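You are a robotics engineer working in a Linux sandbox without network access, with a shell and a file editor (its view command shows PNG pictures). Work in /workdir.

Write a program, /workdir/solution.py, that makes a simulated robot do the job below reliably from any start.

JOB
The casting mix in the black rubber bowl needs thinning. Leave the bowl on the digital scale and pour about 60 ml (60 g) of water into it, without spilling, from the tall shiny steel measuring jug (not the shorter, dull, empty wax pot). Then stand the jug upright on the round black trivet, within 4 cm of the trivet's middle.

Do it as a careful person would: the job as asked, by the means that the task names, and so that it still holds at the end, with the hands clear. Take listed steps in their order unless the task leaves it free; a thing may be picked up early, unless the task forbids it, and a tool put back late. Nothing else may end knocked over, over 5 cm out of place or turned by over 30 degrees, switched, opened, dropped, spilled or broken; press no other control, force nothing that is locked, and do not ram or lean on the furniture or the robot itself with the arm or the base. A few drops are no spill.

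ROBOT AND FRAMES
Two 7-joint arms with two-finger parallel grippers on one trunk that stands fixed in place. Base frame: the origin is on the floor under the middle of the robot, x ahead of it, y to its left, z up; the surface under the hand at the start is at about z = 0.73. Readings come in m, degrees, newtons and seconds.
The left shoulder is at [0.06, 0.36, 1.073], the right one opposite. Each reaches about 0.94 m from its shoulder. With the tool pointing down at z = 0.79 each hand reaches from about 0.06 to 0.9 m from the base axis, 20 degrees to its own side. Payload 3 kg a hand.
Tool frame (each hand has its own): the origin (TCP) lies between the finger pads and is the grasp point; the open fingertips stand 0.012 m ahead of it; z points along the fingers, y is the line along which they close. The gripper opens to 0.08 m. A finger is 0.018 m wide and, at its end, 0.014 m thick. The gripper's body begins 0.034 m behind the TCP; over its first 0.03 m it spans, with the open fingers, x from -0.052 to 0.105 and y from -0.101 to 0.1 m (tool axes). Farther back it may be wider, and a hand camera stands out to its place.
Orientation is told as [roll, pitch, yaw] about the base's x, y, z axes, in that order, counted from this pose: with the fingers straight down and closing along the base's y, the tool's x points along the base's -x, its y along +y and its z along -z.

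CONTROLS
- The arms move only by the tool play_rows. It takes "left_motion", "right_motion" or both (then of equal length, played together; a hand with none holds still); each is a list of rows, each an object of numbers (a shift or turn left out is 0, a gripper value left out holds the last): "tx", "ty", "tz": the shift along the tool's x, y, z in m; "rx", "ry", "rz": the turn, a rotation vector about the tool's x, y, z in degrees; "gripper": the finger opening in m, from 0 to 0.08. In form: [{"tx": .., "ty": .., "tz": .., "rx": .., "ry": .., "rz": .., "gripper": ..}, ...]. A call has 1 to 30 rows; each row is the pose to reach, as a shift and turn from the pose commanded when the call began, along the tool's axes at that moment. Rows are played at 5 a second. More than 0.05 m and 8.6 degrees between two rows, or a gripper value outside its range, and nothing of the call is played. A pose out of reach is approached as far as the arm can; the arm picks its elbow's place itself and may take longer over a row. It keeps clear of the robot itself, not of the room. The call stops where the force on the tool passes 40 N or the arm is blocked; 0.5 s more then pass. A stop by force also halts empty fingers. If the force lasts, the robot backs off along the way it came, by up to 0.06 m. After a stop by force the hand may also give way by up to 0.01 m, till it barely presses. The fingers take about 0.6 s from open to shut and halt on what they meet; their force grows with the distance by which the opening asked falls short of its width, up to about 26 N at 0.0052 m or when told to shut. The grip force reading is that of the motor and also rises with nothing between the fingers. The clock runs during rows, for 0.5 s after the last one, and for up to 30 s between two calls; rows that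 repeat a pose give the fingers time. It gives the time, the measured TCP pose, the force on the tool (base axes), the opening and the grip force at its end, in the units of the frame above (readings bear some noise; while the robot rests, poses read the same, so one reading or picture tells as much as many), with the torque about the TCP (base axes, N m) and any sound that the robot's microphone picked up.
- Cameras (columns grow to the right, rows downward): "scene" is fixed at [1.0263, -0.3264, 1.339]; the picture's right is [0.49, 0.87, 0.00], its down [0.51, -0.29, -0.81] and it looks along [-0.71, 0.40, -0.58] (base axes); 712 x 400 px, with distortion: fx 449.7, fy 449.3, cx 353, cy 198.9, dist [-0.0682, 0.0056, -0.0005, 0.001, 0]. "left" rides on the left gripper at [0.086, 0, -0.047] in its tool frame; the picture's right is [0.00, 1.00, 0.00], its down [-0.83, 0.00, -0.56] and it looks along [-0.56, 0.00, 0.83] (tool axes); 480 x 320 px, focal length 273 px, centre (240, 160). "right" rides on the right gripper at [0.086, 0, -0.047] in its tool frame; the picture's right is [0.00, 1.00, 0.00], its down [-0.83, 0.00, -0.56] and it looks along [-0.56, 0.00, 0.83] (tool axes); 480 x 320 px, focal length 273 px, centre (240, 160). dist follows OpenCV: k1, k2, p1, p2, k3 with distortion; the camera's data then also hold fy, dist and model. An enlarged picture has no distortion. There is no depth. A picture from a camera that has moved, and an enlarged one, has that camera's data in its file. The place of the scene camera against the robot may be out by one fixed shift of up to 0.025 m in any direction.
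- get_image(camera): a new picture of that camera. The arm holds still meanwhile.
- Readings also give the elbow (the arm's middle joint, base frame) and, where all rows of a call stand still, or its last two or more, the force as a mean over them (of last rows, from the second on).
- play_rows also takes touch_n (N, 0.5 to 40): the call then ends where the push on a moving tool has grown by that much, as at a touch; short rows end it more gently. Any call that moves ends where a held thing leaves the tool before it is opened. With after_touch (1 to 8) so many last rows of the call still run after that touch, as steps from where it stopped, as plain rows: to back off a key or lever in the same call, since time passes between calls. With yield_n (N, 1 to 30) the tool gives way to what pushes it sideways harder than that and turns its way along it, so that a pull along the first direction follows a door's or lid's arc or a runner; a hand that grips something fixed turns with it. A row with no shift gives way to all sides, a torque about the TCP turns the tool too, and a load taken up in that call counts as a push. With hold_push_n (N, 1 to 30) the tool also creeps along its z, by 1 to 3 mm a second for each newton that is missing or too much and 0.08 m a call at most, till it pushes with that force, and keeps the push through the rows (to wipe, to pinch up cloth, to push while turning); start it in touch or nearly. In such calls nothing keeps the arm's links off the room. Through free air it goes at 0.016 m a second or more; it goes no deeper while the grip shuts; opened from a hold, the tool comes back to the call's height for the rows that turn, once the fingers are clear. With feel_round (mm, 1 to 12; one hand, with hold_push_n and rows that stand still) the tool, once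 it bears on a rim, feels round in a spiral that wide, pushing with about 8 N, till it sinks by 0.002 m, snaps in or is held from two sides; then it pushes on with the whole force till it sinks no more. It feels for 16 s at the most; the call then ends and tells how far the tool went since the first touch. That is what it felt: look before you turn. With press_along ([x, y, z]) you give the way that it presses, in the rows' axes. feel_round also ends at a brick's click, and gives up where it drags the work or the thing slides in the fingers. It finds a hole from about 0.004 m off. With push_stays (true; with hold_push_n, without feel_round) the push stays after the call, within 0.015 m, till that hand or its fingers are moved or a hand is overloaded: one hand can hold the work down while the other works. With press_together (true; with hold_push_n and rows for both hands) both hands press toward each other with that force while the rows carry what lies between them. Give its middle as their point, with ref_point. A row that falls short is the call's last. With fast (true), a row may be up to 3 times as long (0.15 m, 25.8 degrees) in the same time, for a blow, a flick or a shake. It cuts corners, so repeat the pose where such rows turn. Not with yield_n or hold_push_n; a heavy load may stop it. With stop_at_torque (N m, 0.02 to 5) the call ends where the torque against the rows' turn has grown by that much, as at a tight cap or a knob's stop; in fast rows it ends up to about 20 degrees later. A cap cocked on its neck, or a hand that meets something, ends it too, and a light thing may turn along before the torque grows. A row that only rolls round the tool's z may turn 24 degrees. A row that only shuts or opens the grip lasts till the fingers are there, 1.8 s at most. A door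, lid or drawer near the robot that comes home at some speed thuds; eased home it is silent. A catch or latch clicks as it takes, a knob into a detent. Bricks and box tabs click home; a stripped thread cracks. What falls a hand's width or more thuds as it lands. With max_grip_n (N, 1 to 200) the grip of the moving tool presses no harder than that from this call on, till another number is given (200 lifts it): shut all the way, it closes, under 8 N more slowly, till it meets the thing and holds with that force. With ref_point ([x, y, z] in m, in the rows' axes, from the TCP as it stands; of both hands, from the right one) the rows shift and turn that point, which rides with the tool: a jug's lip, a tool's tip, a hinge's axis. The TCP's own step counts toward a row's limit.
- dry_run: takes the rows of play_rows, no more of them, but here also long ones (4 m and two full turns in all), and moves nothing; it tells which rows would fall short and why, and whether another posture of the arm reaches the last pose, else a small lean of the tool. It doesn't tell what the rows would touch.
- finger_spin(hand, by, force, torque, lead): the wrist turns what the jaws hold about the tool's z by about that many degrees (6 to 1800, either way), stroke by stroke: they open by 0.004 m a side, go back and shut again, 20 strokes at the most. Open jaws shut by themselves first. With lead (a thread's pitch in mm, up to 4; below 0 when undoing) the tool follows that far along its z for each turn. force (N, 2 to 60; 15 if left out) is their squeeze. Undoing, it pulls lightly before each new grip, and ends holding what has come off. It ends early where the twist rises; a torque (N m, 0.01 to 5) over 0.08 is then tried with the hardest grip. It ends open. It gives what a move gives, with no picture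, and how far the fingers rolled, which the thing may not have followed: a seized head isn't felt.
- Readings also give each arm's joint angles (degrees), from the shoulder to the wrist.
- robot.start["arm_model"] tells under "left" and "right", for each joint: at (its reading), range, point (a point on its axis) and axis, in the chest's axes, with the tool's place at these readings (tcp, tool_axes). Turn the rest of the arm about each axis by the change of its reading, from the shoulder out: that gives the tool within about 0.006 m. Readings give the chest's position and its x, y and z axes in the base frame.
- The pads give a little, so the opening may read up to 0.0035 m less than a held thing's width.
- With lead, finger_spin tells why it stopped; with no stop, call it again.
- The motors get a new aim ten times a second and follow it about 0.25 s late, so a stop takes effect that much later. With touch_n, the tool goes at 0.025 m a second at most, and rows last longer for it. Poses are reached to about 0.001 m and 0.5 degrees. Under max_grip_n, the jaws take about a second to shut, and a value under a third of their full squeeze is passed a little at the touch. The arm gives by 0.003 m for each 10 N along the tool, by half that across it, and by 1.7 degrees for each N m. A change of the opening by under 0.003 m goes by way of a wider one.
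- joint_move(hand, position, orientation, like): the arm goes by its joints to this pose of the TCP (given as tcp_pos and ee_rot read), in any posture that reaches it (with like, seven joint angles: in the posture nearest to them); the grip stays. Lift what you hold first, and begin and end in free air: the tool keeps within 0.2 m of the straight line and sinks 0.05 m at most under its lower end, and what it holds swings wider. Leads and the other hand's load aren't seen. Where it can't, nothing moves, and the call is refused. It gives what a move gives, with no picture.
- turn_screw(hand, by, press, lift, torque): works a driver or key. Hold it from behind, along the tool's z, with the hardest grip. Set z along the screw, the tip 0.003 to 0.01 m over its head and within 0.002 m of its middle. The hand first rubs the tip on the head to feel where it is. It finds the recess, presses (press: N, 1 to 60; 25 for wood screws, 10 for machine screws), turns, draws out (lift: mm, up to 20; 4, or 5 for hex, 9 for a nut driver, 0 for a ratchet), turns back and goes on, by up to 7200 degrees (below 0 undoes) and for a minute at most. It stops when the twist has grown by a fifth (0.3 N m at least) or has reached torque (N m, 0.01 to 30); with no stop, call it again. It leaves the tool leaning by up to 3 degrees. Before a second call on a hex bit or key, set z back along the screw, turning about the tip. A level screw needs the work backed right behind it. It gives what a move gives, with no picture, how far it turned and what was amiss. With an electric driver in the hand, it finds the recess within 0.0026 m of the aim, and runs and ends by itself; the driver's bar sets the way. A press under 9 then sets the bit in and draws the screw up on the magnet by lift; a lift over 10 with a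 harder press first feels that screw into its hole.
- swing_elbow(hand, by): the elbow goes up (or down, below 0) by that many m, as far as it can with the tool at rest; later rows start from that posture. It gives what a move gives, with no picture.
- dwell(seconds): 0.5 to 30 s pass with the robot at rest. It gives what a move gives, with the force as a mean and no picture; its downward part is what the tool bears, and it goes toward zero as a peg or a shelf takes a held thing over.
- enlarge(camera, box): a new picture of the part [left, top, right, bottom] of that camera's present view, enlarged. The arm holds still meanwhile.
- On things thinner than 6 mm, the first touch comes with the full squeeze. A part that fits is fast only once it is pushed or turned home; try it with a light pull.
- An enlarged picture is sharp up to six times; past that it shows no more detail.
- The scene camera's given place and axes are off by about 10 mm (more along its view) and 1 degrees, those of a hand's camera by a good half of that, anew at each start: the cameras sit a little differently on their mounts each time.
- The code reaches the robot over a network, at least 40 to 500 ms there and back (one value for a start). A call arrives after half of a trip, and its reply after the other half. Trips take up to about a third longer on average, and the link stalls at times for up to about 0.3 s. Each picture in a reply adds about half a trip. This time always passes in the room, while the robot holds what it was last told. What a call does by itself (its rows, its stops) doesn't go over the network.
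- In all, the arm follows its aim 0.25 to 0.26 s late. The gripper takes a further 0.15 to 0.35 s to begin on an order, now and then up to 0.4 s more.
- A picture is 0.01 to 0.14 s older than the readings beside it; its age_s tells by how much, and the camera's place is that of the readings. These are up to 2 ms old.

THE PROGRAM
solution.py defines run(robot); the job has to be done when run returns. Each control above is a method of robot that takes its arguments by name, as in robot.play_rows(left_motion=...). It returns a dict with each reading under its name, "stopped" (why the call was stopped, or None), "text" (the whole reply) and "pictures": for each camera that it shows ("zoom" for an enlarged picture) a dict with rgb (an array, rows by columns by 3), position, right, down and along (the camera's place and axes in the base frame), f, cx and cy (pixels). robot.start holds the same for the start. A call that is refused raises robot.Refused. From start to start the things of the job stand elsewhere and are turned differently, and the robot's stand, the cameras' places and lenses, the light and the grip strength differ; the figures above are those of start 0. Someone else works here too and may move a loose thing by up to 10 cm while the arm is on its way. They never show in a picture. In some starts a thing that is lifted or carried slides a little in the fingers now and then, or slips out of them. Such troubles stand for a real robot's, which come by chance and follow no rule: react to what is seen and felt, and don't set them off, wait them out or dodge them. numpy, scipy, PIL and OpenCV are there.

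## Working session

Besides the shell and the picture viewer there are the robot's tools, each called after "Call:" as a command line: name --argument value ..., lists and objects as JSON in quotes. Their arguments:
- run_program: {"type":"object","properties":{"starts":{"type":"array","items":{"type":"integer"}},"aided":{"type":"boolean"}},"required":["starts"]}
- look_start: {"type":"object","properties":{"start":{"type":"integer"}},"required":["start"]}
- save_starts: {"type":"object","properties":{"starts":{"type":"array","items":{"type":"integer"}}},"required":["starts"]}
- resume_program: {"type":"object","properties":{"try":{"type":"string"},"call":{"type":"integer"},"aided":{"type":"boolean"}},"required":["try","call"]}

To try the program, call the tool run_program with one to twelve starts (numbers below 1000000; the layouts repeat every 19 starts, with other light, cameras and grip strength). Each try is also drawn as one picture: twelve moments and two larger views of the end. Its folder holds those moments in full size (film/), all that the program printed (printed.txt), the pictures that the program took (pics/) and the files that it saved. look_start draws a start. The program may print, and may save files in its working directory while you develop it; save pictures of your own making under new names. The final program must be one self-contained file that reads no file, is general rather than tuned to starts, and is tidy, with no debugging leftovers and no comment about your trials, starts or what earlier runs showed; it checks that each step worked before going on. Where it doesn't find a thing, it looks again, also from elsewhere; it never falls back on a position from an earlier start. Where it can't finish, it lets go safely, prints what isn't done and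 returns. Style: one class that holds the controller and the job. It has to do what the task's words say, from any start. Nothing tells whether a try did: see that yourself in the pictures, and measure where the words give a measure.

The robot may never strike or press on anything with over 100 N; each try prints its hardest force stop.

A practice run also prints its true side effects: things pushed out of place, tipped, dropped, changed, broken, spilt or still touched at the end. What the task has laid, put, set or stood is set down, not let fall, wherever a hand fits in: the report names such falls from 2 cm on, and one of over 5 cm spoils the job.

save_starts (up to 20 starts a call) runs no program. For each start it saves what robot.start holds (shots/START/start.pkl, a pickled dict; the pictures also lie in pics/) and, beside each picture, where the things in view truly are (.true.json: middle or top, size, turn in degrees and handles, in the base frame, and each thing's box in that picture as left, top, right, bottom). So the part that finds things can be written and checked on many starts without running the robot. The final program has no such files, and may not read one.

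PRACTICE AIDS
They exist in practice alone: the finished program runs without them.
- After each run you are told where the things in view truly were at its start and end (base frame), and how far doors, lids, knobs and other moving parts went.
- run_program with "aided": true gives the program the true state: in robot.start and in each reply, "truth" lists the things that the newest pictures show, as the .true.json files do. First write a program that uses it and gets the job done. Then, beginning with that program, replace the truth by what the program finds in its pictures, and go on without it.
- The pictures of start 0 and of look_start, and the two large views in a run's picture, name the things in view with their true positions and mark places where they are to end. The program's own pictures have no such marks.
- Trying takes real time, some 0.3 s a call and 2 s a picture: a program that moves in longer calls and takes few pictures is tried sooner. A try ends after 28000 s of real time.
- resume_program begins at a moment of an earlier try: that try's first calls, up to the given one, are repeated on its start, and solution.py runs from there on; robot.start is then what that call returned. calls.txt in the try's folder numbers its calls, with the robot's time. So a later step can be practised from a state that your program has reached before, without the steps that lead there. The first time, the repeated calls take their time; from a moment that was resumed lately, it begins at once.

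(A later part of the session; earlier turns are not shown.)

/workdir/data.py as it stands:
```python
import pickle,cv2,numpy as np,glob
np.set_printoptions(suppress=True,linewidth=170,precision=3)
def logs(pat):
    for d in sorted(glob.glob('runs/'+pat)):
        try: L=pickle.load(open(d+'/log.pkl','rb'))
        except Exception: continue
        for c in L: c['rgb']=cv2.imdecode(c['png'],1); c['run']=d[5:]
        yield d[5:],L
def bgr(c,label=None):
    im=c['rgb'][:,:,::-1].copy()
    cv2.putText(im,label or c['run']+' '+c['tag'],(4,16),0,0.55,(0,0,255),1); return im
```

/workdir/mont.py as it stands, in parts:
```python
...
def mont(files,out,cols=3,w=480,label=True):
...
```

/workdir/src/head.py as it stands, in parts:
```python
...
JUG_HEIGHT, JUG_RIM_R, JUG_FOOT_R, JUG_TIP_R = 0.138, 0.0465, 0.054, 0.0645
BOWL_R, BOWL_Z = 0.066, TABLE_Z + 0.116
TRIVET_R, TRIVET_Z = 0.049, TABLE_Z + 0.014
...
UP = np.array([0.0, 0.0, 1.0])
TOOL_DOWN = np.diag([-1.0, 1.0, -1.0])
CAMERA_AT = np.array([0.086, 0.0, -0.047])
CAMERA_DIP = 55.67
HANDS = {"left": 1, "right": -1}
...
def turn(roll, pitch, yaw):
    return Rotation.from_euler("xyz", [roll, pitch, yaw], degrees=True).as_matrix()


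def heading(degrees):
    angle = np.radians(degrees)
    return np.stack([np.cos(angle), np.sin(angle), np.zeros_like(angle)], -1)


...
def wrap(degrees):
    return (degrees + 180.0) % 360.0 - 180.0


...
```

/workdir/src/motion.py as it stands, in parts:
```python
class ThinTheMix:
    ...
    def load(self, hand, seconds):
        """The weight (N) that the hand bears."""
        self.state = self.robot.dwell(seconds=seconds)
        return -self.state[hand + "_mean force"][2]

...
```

View /workdir/v/a.png

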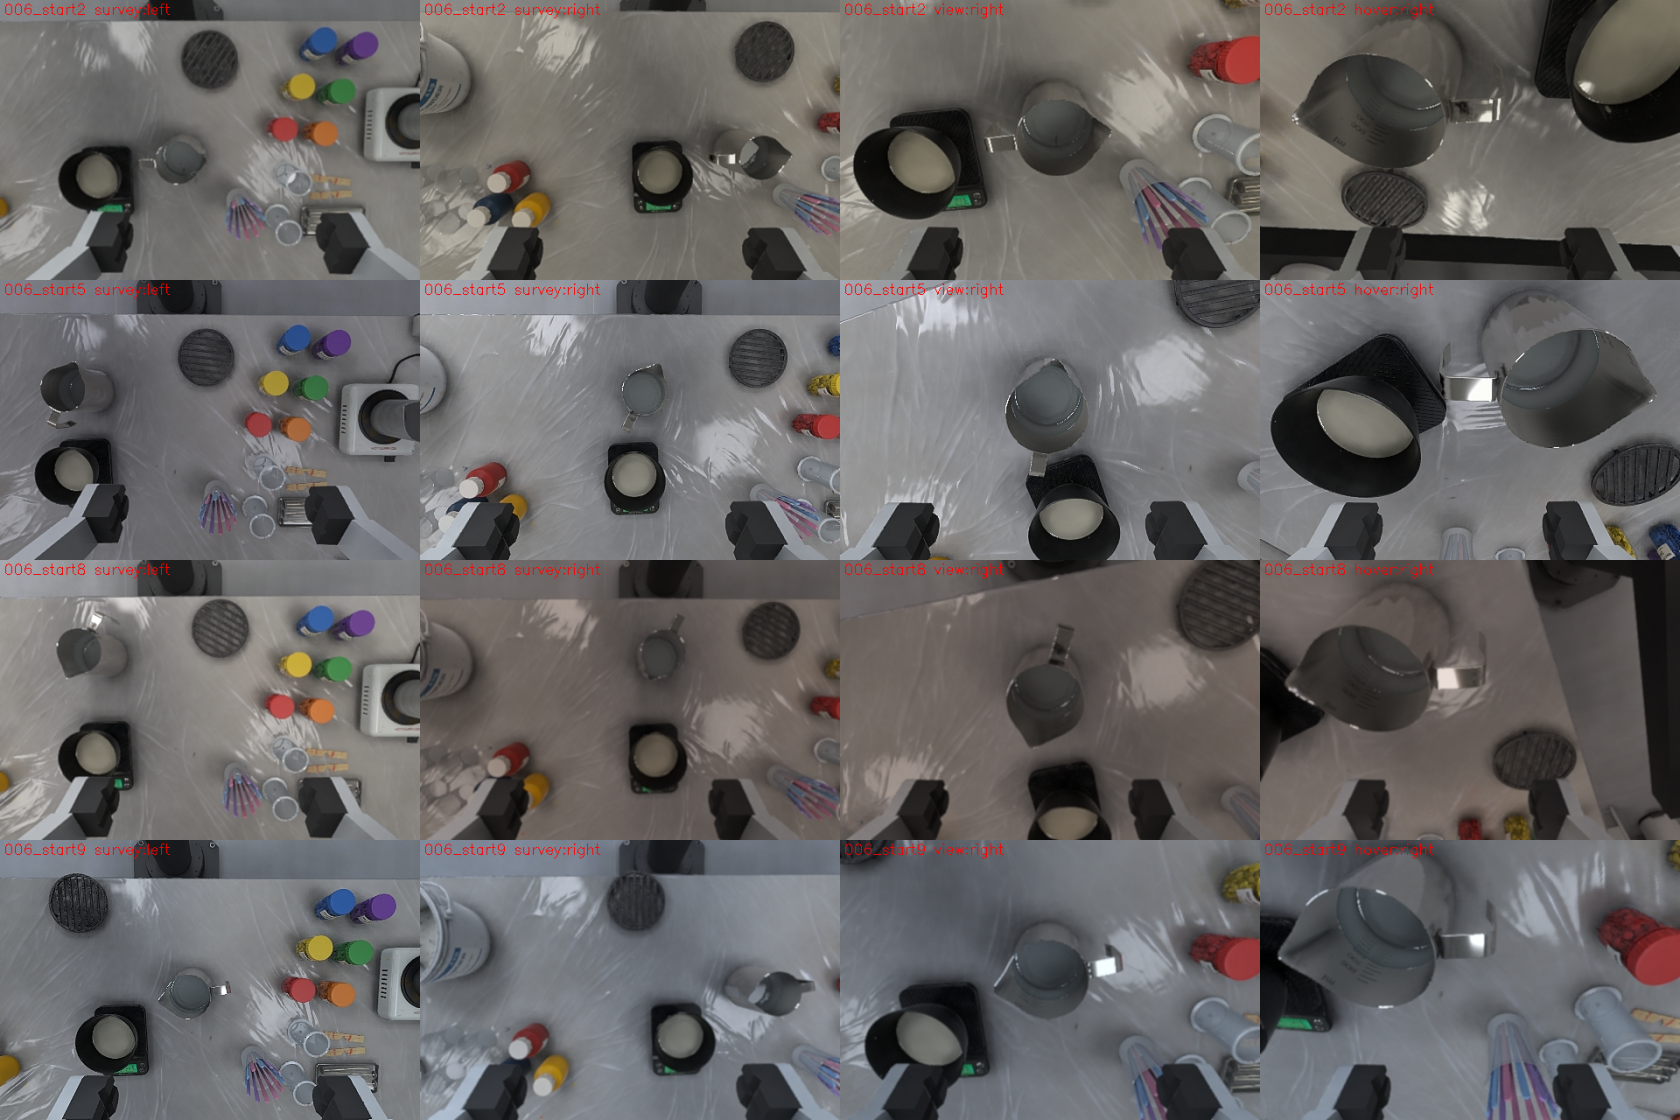

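```bash
cd /workdir; python3 -c "
from data import *
exec(open('src/head.py').read())
for i in range(19):
    s=pickle.load(open(f'shots/{i}/start.pkl','rb')); o=[]
    for h in HANDS:
        c=s['pictures'][h]; Q=turn(*s[h+'_ee_rot'])@TOOL_DOWN
        o+=[(Q.T@(c['position']-s[h+'_tcp_pos'])).round(4),(Q.T@c['along']).round(3),c['f'],c['rgb'].shape[:2],'dist' in c]
    if i<8 or i>16: print(i,*o)
"
```

```text
0 [ 0.086 -0.001 -0.048] [-0.564  0.     0.826] 273.2 (320, 480) False [ 0.086  0.001 -0.047] [-0.564  0.     0.826] 273.2 (320, 480) False
1 [ 0.086  0.001 -0.048] [-0.563  0.001  0.827] 273.2 (320, 480) False [ 0.082  0.    -0.043] [-0.563  0.002  0.827] 273.2 (320, 480) False
2 [ 0.086 -0.001 -0.048] [-0.563  0.     0.827] 273.2 (320, 480) False [ 0.086  0.    -0.048] [-0.563  0.     0.827] 273.2 (320, 480) False
3 [ 0.086  0.    -0.048] [-0.563 -0.     0.826] 273.2 (320, 480) False [ 0.086  0.001 -0.047] [-0.564  0.     0.826] 273.2 (320, 480) False
4 [ 0.086 -0.001 -0.048] [-0.562  0.001  0.827] 273.2 (320, 480) False [ 0.087  0.    -0.047] [-0.562 -0.     0.827] 273.2 (320, 480) False
5 [ 0.085 -0.001 -0.048] [-0.563  0.002  0.827] 273.2 (320, 480) False [ 0.087  0.    -0.047] [-0.563  0.002  0.827] 273.2 (320, 480) False
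6 [ 0.085 -0.001 -0.048] [-0.562  0.     0.827] 273.2 (320, 480) False [ 0.086 -0.    -0.047] [-0.562  0.     0.827] 273.2 (320, 480) False
7 [ 0.085 -0.001 -0.048] [-0.562  0.001  0.827] 273.2 (320, 480) False [ 0.087 -0.    -0.047] [-0.562  0.     0.827] 273.2 (320, 480) False
17 [ 0.087 -0.    -0.048] [-0.562  0.     0.827] 273.2 (320, 480) False [ 0.085  0.001 -0.047] [-0.562  0.     0.827] 273.2 (320, 480) False
18 [ 0.086  0.001 -0.048] [-0.562 -0.001  0.827] 273.2 (320, 480) False [ 0.086 -0.001 -0.047] [-0.562 -0.001  0.827] 273.2 (320, 480) False
```

```bash
cd /workdir; cat > src/vision.py <<'EOF'
# ---------------------------------------------------------------------- seeing

Outline = namedtuple("Outline", "points normals darker_inside")
Sighting = namedtuple("Sighting", "shot centre heading scale quality")


def ring(radius, count=72):
    out = heading(np.arange(count) * 360.0 / count)[:, :2]
    return Outline(np.c_[radius * out, np.zeros(count)], out, np.ones(count, bool))


def jug_outline():
    """The jug's mouth, drawn out to the spout along x, and the two edges of its handle's top."""
    angles = np.r_[np.arange(3.0, 36.0, 3.0), np.arange(37.5, 180.0, 5.0)]

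    def edge(degrees):
        spout = np.clip(1.0 - degrees / 42.0, 0.0, None) ** 2.4
        return (JUG_RIM_R + (JUG_TIP_R - JUG_RIM_R) * spout)[:, None] * heading(degrees)

    along = edge(angles + 0.5) - edge(angles - 0.5)
    normals = np.c_[along[:, 1], -along[:, 0]] / np.linalg.norm(along, axis=1)[:, None]
    strap = np.array([[-r, 0.0095, -0.016] for r in np.arange(0.053, 0.080, 0.004)])
    points = np.r_[edge(angles), strap]
    normals = np.r_[normals, np.tile([0.0, 1.0], (len(strap), 1))]
    darker = np.arange(len(points)) < len(angles)
    return Outline(np.r_[points, points * [1, -1, 1]], np.r_[normals, normals * [1, -1]], np.r_[darker, darker])


OUTLINES = {"jug": jug_outline(), "bowl": ring(BOWL_R), "trivet": ring(TRIVET_R)}


class Shot:
    """A hand camera's picture. `mount` corrects the camera's place: a shift and a turn in its own axes."""

    def __init__(self, picture, hand, opening, mount):
        self.hand = hand
        self.rgb = np.asarray(picture["rgb"], np.uint8)
        self.focal, self.middle = picture["f"], np.array([picture["cx"], picture["cy"]], float)
        self.given_position = np.array(picture["position"], float)
        self.given_axes = np.array([picture["right"], picture["down"], picture["along"]], float).T
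        self.position, self.axes = self.corrected(mount)
        self.level = np.log(cv2.cvtColor(self.rgb, cv2.COLOR_RGB2GRAY).astype(np.float32) + 12.0)
        self.open_view = np.ones(self.level.shape, np.float32)
        to_tool = self.given_axes @ turn(0, 0, 90).T @ turn(0, 90 - CAMERA_DIP, 0)
        for side in (1, -1):
            finger = [[x, side * (opening / 2 + y), z] for x in (-0.014, 0.014) for y in (-0.006, 0.03) for z in (-0.025, 0.018)]
            self.hide(self.position + (np.array(finger) - CAMERA_AT) @ to_tool.T)

    def corrected(self, mount):
        return (self.given_position + self.given_axes @ mount[:3],
                self.given_axes @ Rotation.from_rotvec(mount[3:]).as_matrix())

    def project(self, points):
        local = (points - self.position) @ self.axes
        return self.middle + self.focal * local[..., :2] / np.maximum(local[..., 2:], 1e-3)

    def on_plane(self, pixels, height, source=None):
        """Where the rays through these pixels meet the level plane at this height."""
        pixels = np.asarray(pixels, float)
        rays = np.concatenate([(pixels - self.middle) / self.focal, np.ones(pixels.shape[:-1] + (1,))], -1) @ self.axes.T
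        return self.position + rays * (height - self.position[2]) / np.minimum(rays[..., 2:], -1e-3)

    def hide(self, points):
        """Marks what the convex body with these corners covers as not seen."""
        hull = cv2.convexHull(np.clip(self.project(points), -5000, 5000).astype(np.int32))
        cv2.fillConvexPoly(self.open_view, hull, 0.0)

    def sample(self, image, points, border=cv2.BORDER_REPLICATE):
        pixels = self.project(points).astype(np.float32)
        return cv2.remap(image, pixels[..., 0], pixels[..., 1], cv2.INTER_LINEAR, borderMode=border)

    def sees(self, points):
        return self.sample(self.open_view, points, cv2.BORDER_CONSTANT) > 0.99

    def pixel_size(self, point):
        return float(np.linalg.norm(point - self.position) / self.focal)

    def plan_view(self, corner, shape, cell):
        """The picture laid on a level plane: its points, log brightness, edge directions and what is seen."""
        rows, columns = np.mgrid[:shape[0], :shape[1]]
        points = corner + cell * np.stack([rows, columns, np.zeros(shape)], -1)
        blur = 0.9 * max(1.0, self.pixel_size(points[shape[0] // 2, shape[1] // 2]) / cell)
        level = cv2.GaussianBlur(self.sample(self.level, points), (0, 0), min(blur, 2.0))
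        seen = self.sees(points)
        slope = np.stack(np.gradient(level), -1) / cell
        edges = slope / np.hypot(np.linalg.norm(slope, axis=2), 9.0)[..., None] * seen[..., None]
        return points, level, edges.astype(np.float32), seen


def ring_scores(shot, name, corner, shape, cell):
    """For each cell of a level plane: how much it looks like the middle of this round thing, and how much of it is seen."""
    radius = {"jug": JUG_RIM_R, "bowl": BOWL_R, "trivet": TRIVET_R}[name]
    _, level, edges, seen = shot.plan_view(corner, shape, cell)
    half = int(1.45 * radius / cell)
    offsets = np.moveaxis(np.mgrid[-half:half + 1, -half:half + 1], 0, -1) * cell
    reach = np.linalg.norm(offsets, axis=2) + 1e-9
    seen = seen.astype(np.float32)

    def spread(image, weights):
        return cv2.filter2D(image, -1, weights.astype(np.float32), borderType=cv2.BORDER_CONSTANT)

    def mean_level(inner, outer):
        band = (reach >= inner * radius) & (reach < outer * radius)
        return spread(level * seen, band) / np.maximum(spread(seen, band), 1.0)

    band = np.exp(-0.5 * ((reach - radius) / cell) ** 2)
    band /= band.sum()
    share = spread(seen, band)
    score = sum(spread(edges[..., k], band * offsets[..., k] / reach) for k in (0, 1)) / np.maximum(share, 0.6)
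    table = np.median(level[seen > 0]) if seen.any() else 0.0
    if name == "bowl":
        dark = table - mean_level(0.78, 0.95)
        score += 0.5 * np.clip(dark / 0.8, 0, 1) + 0.5 * np.clip((mean_level(0, 0.5) - mean_level(0.78, 0.95)) / 0.6, -1, 1) - 0.6
    elif name == "trivet":
        score -= 0.6 * np.clip(1 - (mean_level(1.1, 1.4) - np.maximum(mean_level(0, 0.5), mean_level(0.5, 0.9))) / 0.3, 0, 1)
    else:
        score -= 0.5 * np.clip((table - mean_level(0, 0.9) - 0.6) / 0.4, 0, 1)
    return score, share


def peaks(score, count, spacing):
    score = score.copy()
    found = []
    for _ in range(count):
        row, column = np.unravel_index(np.argmax(score), score.shape)
        found.append((row, column, float(score[row, column])))
        score[max(0, row - spacing):row + spacing + 1, max(0, column - spacing):column + spacing + 1] = -9.0
    return found


def placed(outline, centre, facing, scale=1.0):
    axes = turn(0, 0, facing)
    return centre + scale * outline.points @ axes.T, np.c_[outline.normals, np.zeros(len(outline.normals))] @ axes.T


def match_outline(shot, outline, guess, facings, slack):
    """The place within slack of the guess, and the facing among those given, where the outline best meets the edges."""
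    cell = 0.001 if shot.pixel_size(guess) < 0.0012 else 0.0015
    steps, margin = int(slack / cell), int(0.11 / cell)
    size = 2 * (steps + margin) + 1
    corner = guess - (steps + margin) * cell * np.array([1.0, 1.0, 0.0])
    edges = shot.plan_view(corner, (size, size), cell)[2]
    best = (-np.inf, guess, facings[0])
    for facing in facings:
        points, normals = placed(outline, guess, facing)
        cells = np.rint((shot.on_plane(shot.project(points), guess[2]) - corner)[:, :2] / cell).astype(int) - steps
        cells = np.clip(cells, 0, size - 2 * steps - 1)
        window = np.lib.stride_tricks.sliding_window_view(edges, (2 * steps + 1, 2 * steps + 1), (0, 1))[cells[:, 0], cells[:, 1]]
        outward = np.einsum("nkij,nk->nij", window, normals[:, :2].astype(np.float32))
        agree = outward ** 2 - 0.5 * (window ** 2).sum(1) + 0.35 * outward * outline.darker_inside[:, None, None]
        score = agree.mean(0)
        row, column, value = peaks(score, 1, 1)[0]
        if value > best[0]:
            best = (value, guess + cell * np.array([row - steps, column - steps, 0.0]), facing)
    return best[1:]


def fit_outline(shot, name, guess, facings=(0.0,), slack=0.015):
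    """A Sighting of the thing near the guess; its quality is the share of the visible outline that lies on edges."""
    outline = OUTLINES[name]
    centre, facing = match_outline(shot, outline, np.asarray(guess, float), facings, slack)
    pixel = shot.pixel_size(centre)
    smooth = cv2.GaussianBlur(shot.level, (0, 0), max(0.8, 0.0005 / pixel))
    unit = max(pixel, 0.0007)
    scale, quality = 1.0, 0.0
    for width in (3.0, 2.0, 1.5, 1.5):
        points, normals = placed(outline, centre, facing, scale)
        offsets = np.linspace(-width - 1, width + 1, 33) * unit
        probes = points[:, None] + offsets[None, :, None] * normals[:, None]
        seen = shot.sees(probes).all(1)
        if seen.mean() < 0.25:
            return Sighting(shot, centre, facing, 1.0, 0.0)
        sideways = np.cross(normals, UP)[:, None] * unit
        profile = np.mean([shot.sample(smooth, probes + k * sideways) for k in (-1, 0, 1)], axis=0)
        slope = np.gradient(profile, axis=1) * unit / (offsets[1] - offsets[0])
        strength = np.where(outline.darker_inside[:, None], np.maximum(slope, -0.6 * slope), np.abs(slope))
        pick = np.argmax(strength * np.exp(-0.5 * (offsets / (width * unit)) ** 2), axis=1)
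        shift, contrast = offsets[pick], strength[np.arange(len(pick)), pick]
        trust = seen * np.clip(contrast / 0.03, 0, 1)
        arms = points - centre
        design = np.c_[normals[:, :2], np.cross(arms, normals)[:, 2], (arms * normals).sum(1)]
        stiffness = np.diag([1e-3, 1e-3, 1e-4, 0.004])
        step = np.zeros(4)
        for _ in range(5):
            miss = shift - design @ step
            weight = trust / (1 + (miss / (0.7 * unit)) ** 2)
            step = np.linalg.solve(design.T @ (design * weight[:, None]) + stiffness,
                                   design.T @ (weight * shift) + stiffness @ [0, 0, 0, 1 - scale])
        centre = centre + [step[0], step[1], 0.0]
        facing, scale = facing + np.degrees(step[2]), scale * (1 + step[3])
        crest = np.abs(offsets[np.argmax(strength, axis=1)] - design @ step) < unit
        quality = float((trust * crest).sum() / max(seen.sum(), 0.45 * len(seen)))
    return Sighting(shot, centre, facing, scale, quality)


EOF
cat > t_vis.py <<'EOF'
from data import *
import time,sys
exec(open('src/head.py').read()+open('src/vision.py').read())
def truth(c):
    T=c['truth']; j=T['steel measuring jug']
    return {'jug':np.r_[j['centre'][:2]-0.0125*heading(j['yaw'])[:2],j['foot_top_z'][1],j['yaw']+180],'bowl':np.r_[T['rubber mixing bowl']['p'][:2],BOWL_Z,0],'trivet':np.r_[T['trivet']['p'][:2],TRIVET_Z,0]}
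def shot(c,mount=np.zeros(6)):
    return Shot(c,c['tag'].split(':')[1],0.062 if c['tag'][:4] in('hove','low:','afte') else 0.08,mount)
def draw(im,s,name,f):
    p,_=placed(OUTLINES[name],f.centre,f.heading,f.scale)
    for u in s.project(p): cv2.circle(im,(int(u[0]*16),int(u[1]*16)),8,(0,255,0) if f.quality>0.6 else (0,0,255),-1,cv2.LINE_AA,4)
if __name__=='__main__':
    from mont import mont
    ims=[]
    for n,L in logs(sys.argv[1]):
        for c in L:
            if c['zoom'] or c['tag'].split(':')[0] not in ('survey','view','hover','low'): continue
            s=shot(c); T=truth(c); t0=time.time(); f=fit_outline(s,'jug',T['jug'][:3],np.arange(0,360,6.),0.02); dt=time.time()-t0
            o=[fit_outline(s,k,T[k][:3],slack=0.025) for k in ('bowl','trivet')]
            print(n,c['tag'].ljust(13),((f.centre-T['jug'][:3])[:2]*1000).round(1),round(wrap(f.heading-T['jug'][3]),1),round(f.scale,3),'q',round(f.quality,2),*[(' | %s %.3f q%.2f'%(((g.centre-T[k][:3])[:2]*1000).round(0),g.scale,g.quality)) for g,k in zip(o,('bowl','trivet')) if g.quality])
            im=bgr(c); draw(im,s,'jug',f); draw(im,s,'bowl',o[0]); draw(im,s,'trivet',o[1]); im[s.open_view<0.5]//=2; ims.append(im)
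            if c['tag'].startswith('low'): break
    mont(ims[:12],'v/a.png',3,560)
EOF
python3 t_vis.py '006_start[289]'
```

```text
006_start2 survey:left   [ 1.9 14.1] 1.0 0.954 q 0.78  | [ 1. 20.] 1.015 q0.64  | [-14.   2.] 1.000 q0.42
006_start2 survey:right  [-3.1  9.4] 1.0 0.971 q 0.95  | [-5.  5.] 0.993 q0.79  | [-23.  23.] 1.045 q0.51
006_start2 view:right    [-2.2  8. ] 1.5 0.981 q 0.88  | [-4.  3.] 0.982 q0.81
006_start2 view:right    [-5.2  1.4] 0.8 0.983 q 0.89  | [-13.  21.] 1.005 q0.34  | [ 23. -25.] 0.973 q0.36
006_start2 hover:right   [ 1.7 -1. ] -1.9 0.986 q 0.64  | [ 1. -7.] 0.985 q0.82  | [  3. -26.] 0.996 q0.57
006_start2 low:right     [-0.6  0.9] 121.1 1.008 q 0.57  | [ 1. -7.] 0.999 q0.40
006_start8 survey:left   [0.6 4.2] 1.2 0.949 q 0.93  | [-22.  16.] 0.979 q0.31  | [-22.  22.] 0.957 q0.49
006_start8 survey:right  [  9.4 -20.4] -8.6 0.983 q 0.52  | [-5. -7.] 0.963 q0.78  | [ 2. 12.] 1.019 q0.49
006_start8 view:right    [-2.2 -4.9] -0.2 0.994 q 0.49  | [-8. -5.] 0.960 q0.86  | [20. -1.] 0.986 q0.60
006_start8 view:right    [ 6.9 -0.8] -1.5 0.947 q 0.82  | [-21.  -4.] 0.986 q0.43  | [19. 13.] 1.008 q0.39
006_start8 hover:right   [0.5 0.4] -2.9 0.981 q 0.3  | [-15. -24.] 0.969 q0.36
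006_start8 low:right     [-3.3  5. ] -135.9 0.995 q 0.29  | [24. -0.] 1.007 q0.52
006_start9 survey:left   [-11.5   4.8] 100.7 0.986 q 0.64  | [-23.  26.] 0.969 q0.27  | [-20. -13.] 0.992 q0.53
006_start9 survey:right  [-1.5  3.7] 0.8 0.981 q 0.85  | [-2.  1.] 1.006 q0.73  | [21. -5.] 1.018 q0.49
006_start9 view:right    [-1.6 -2.3] 0.8 0.997 q 0.88  | [-1. -4.] 1.001 q0.80  | [21. 21.] 1.010 q0.34
006_start9 view:right    [-0.8 -4.9] 0.6 0.997 q 0.83  | [-17.  15.] 1.013 q0.34
006_start9 hover:right   [-2.3 -6.3] -0.7 1.016 q 0.67
006_start9 low:right     [-2.  -6.4] -3.5 1.006 q 0.66
```

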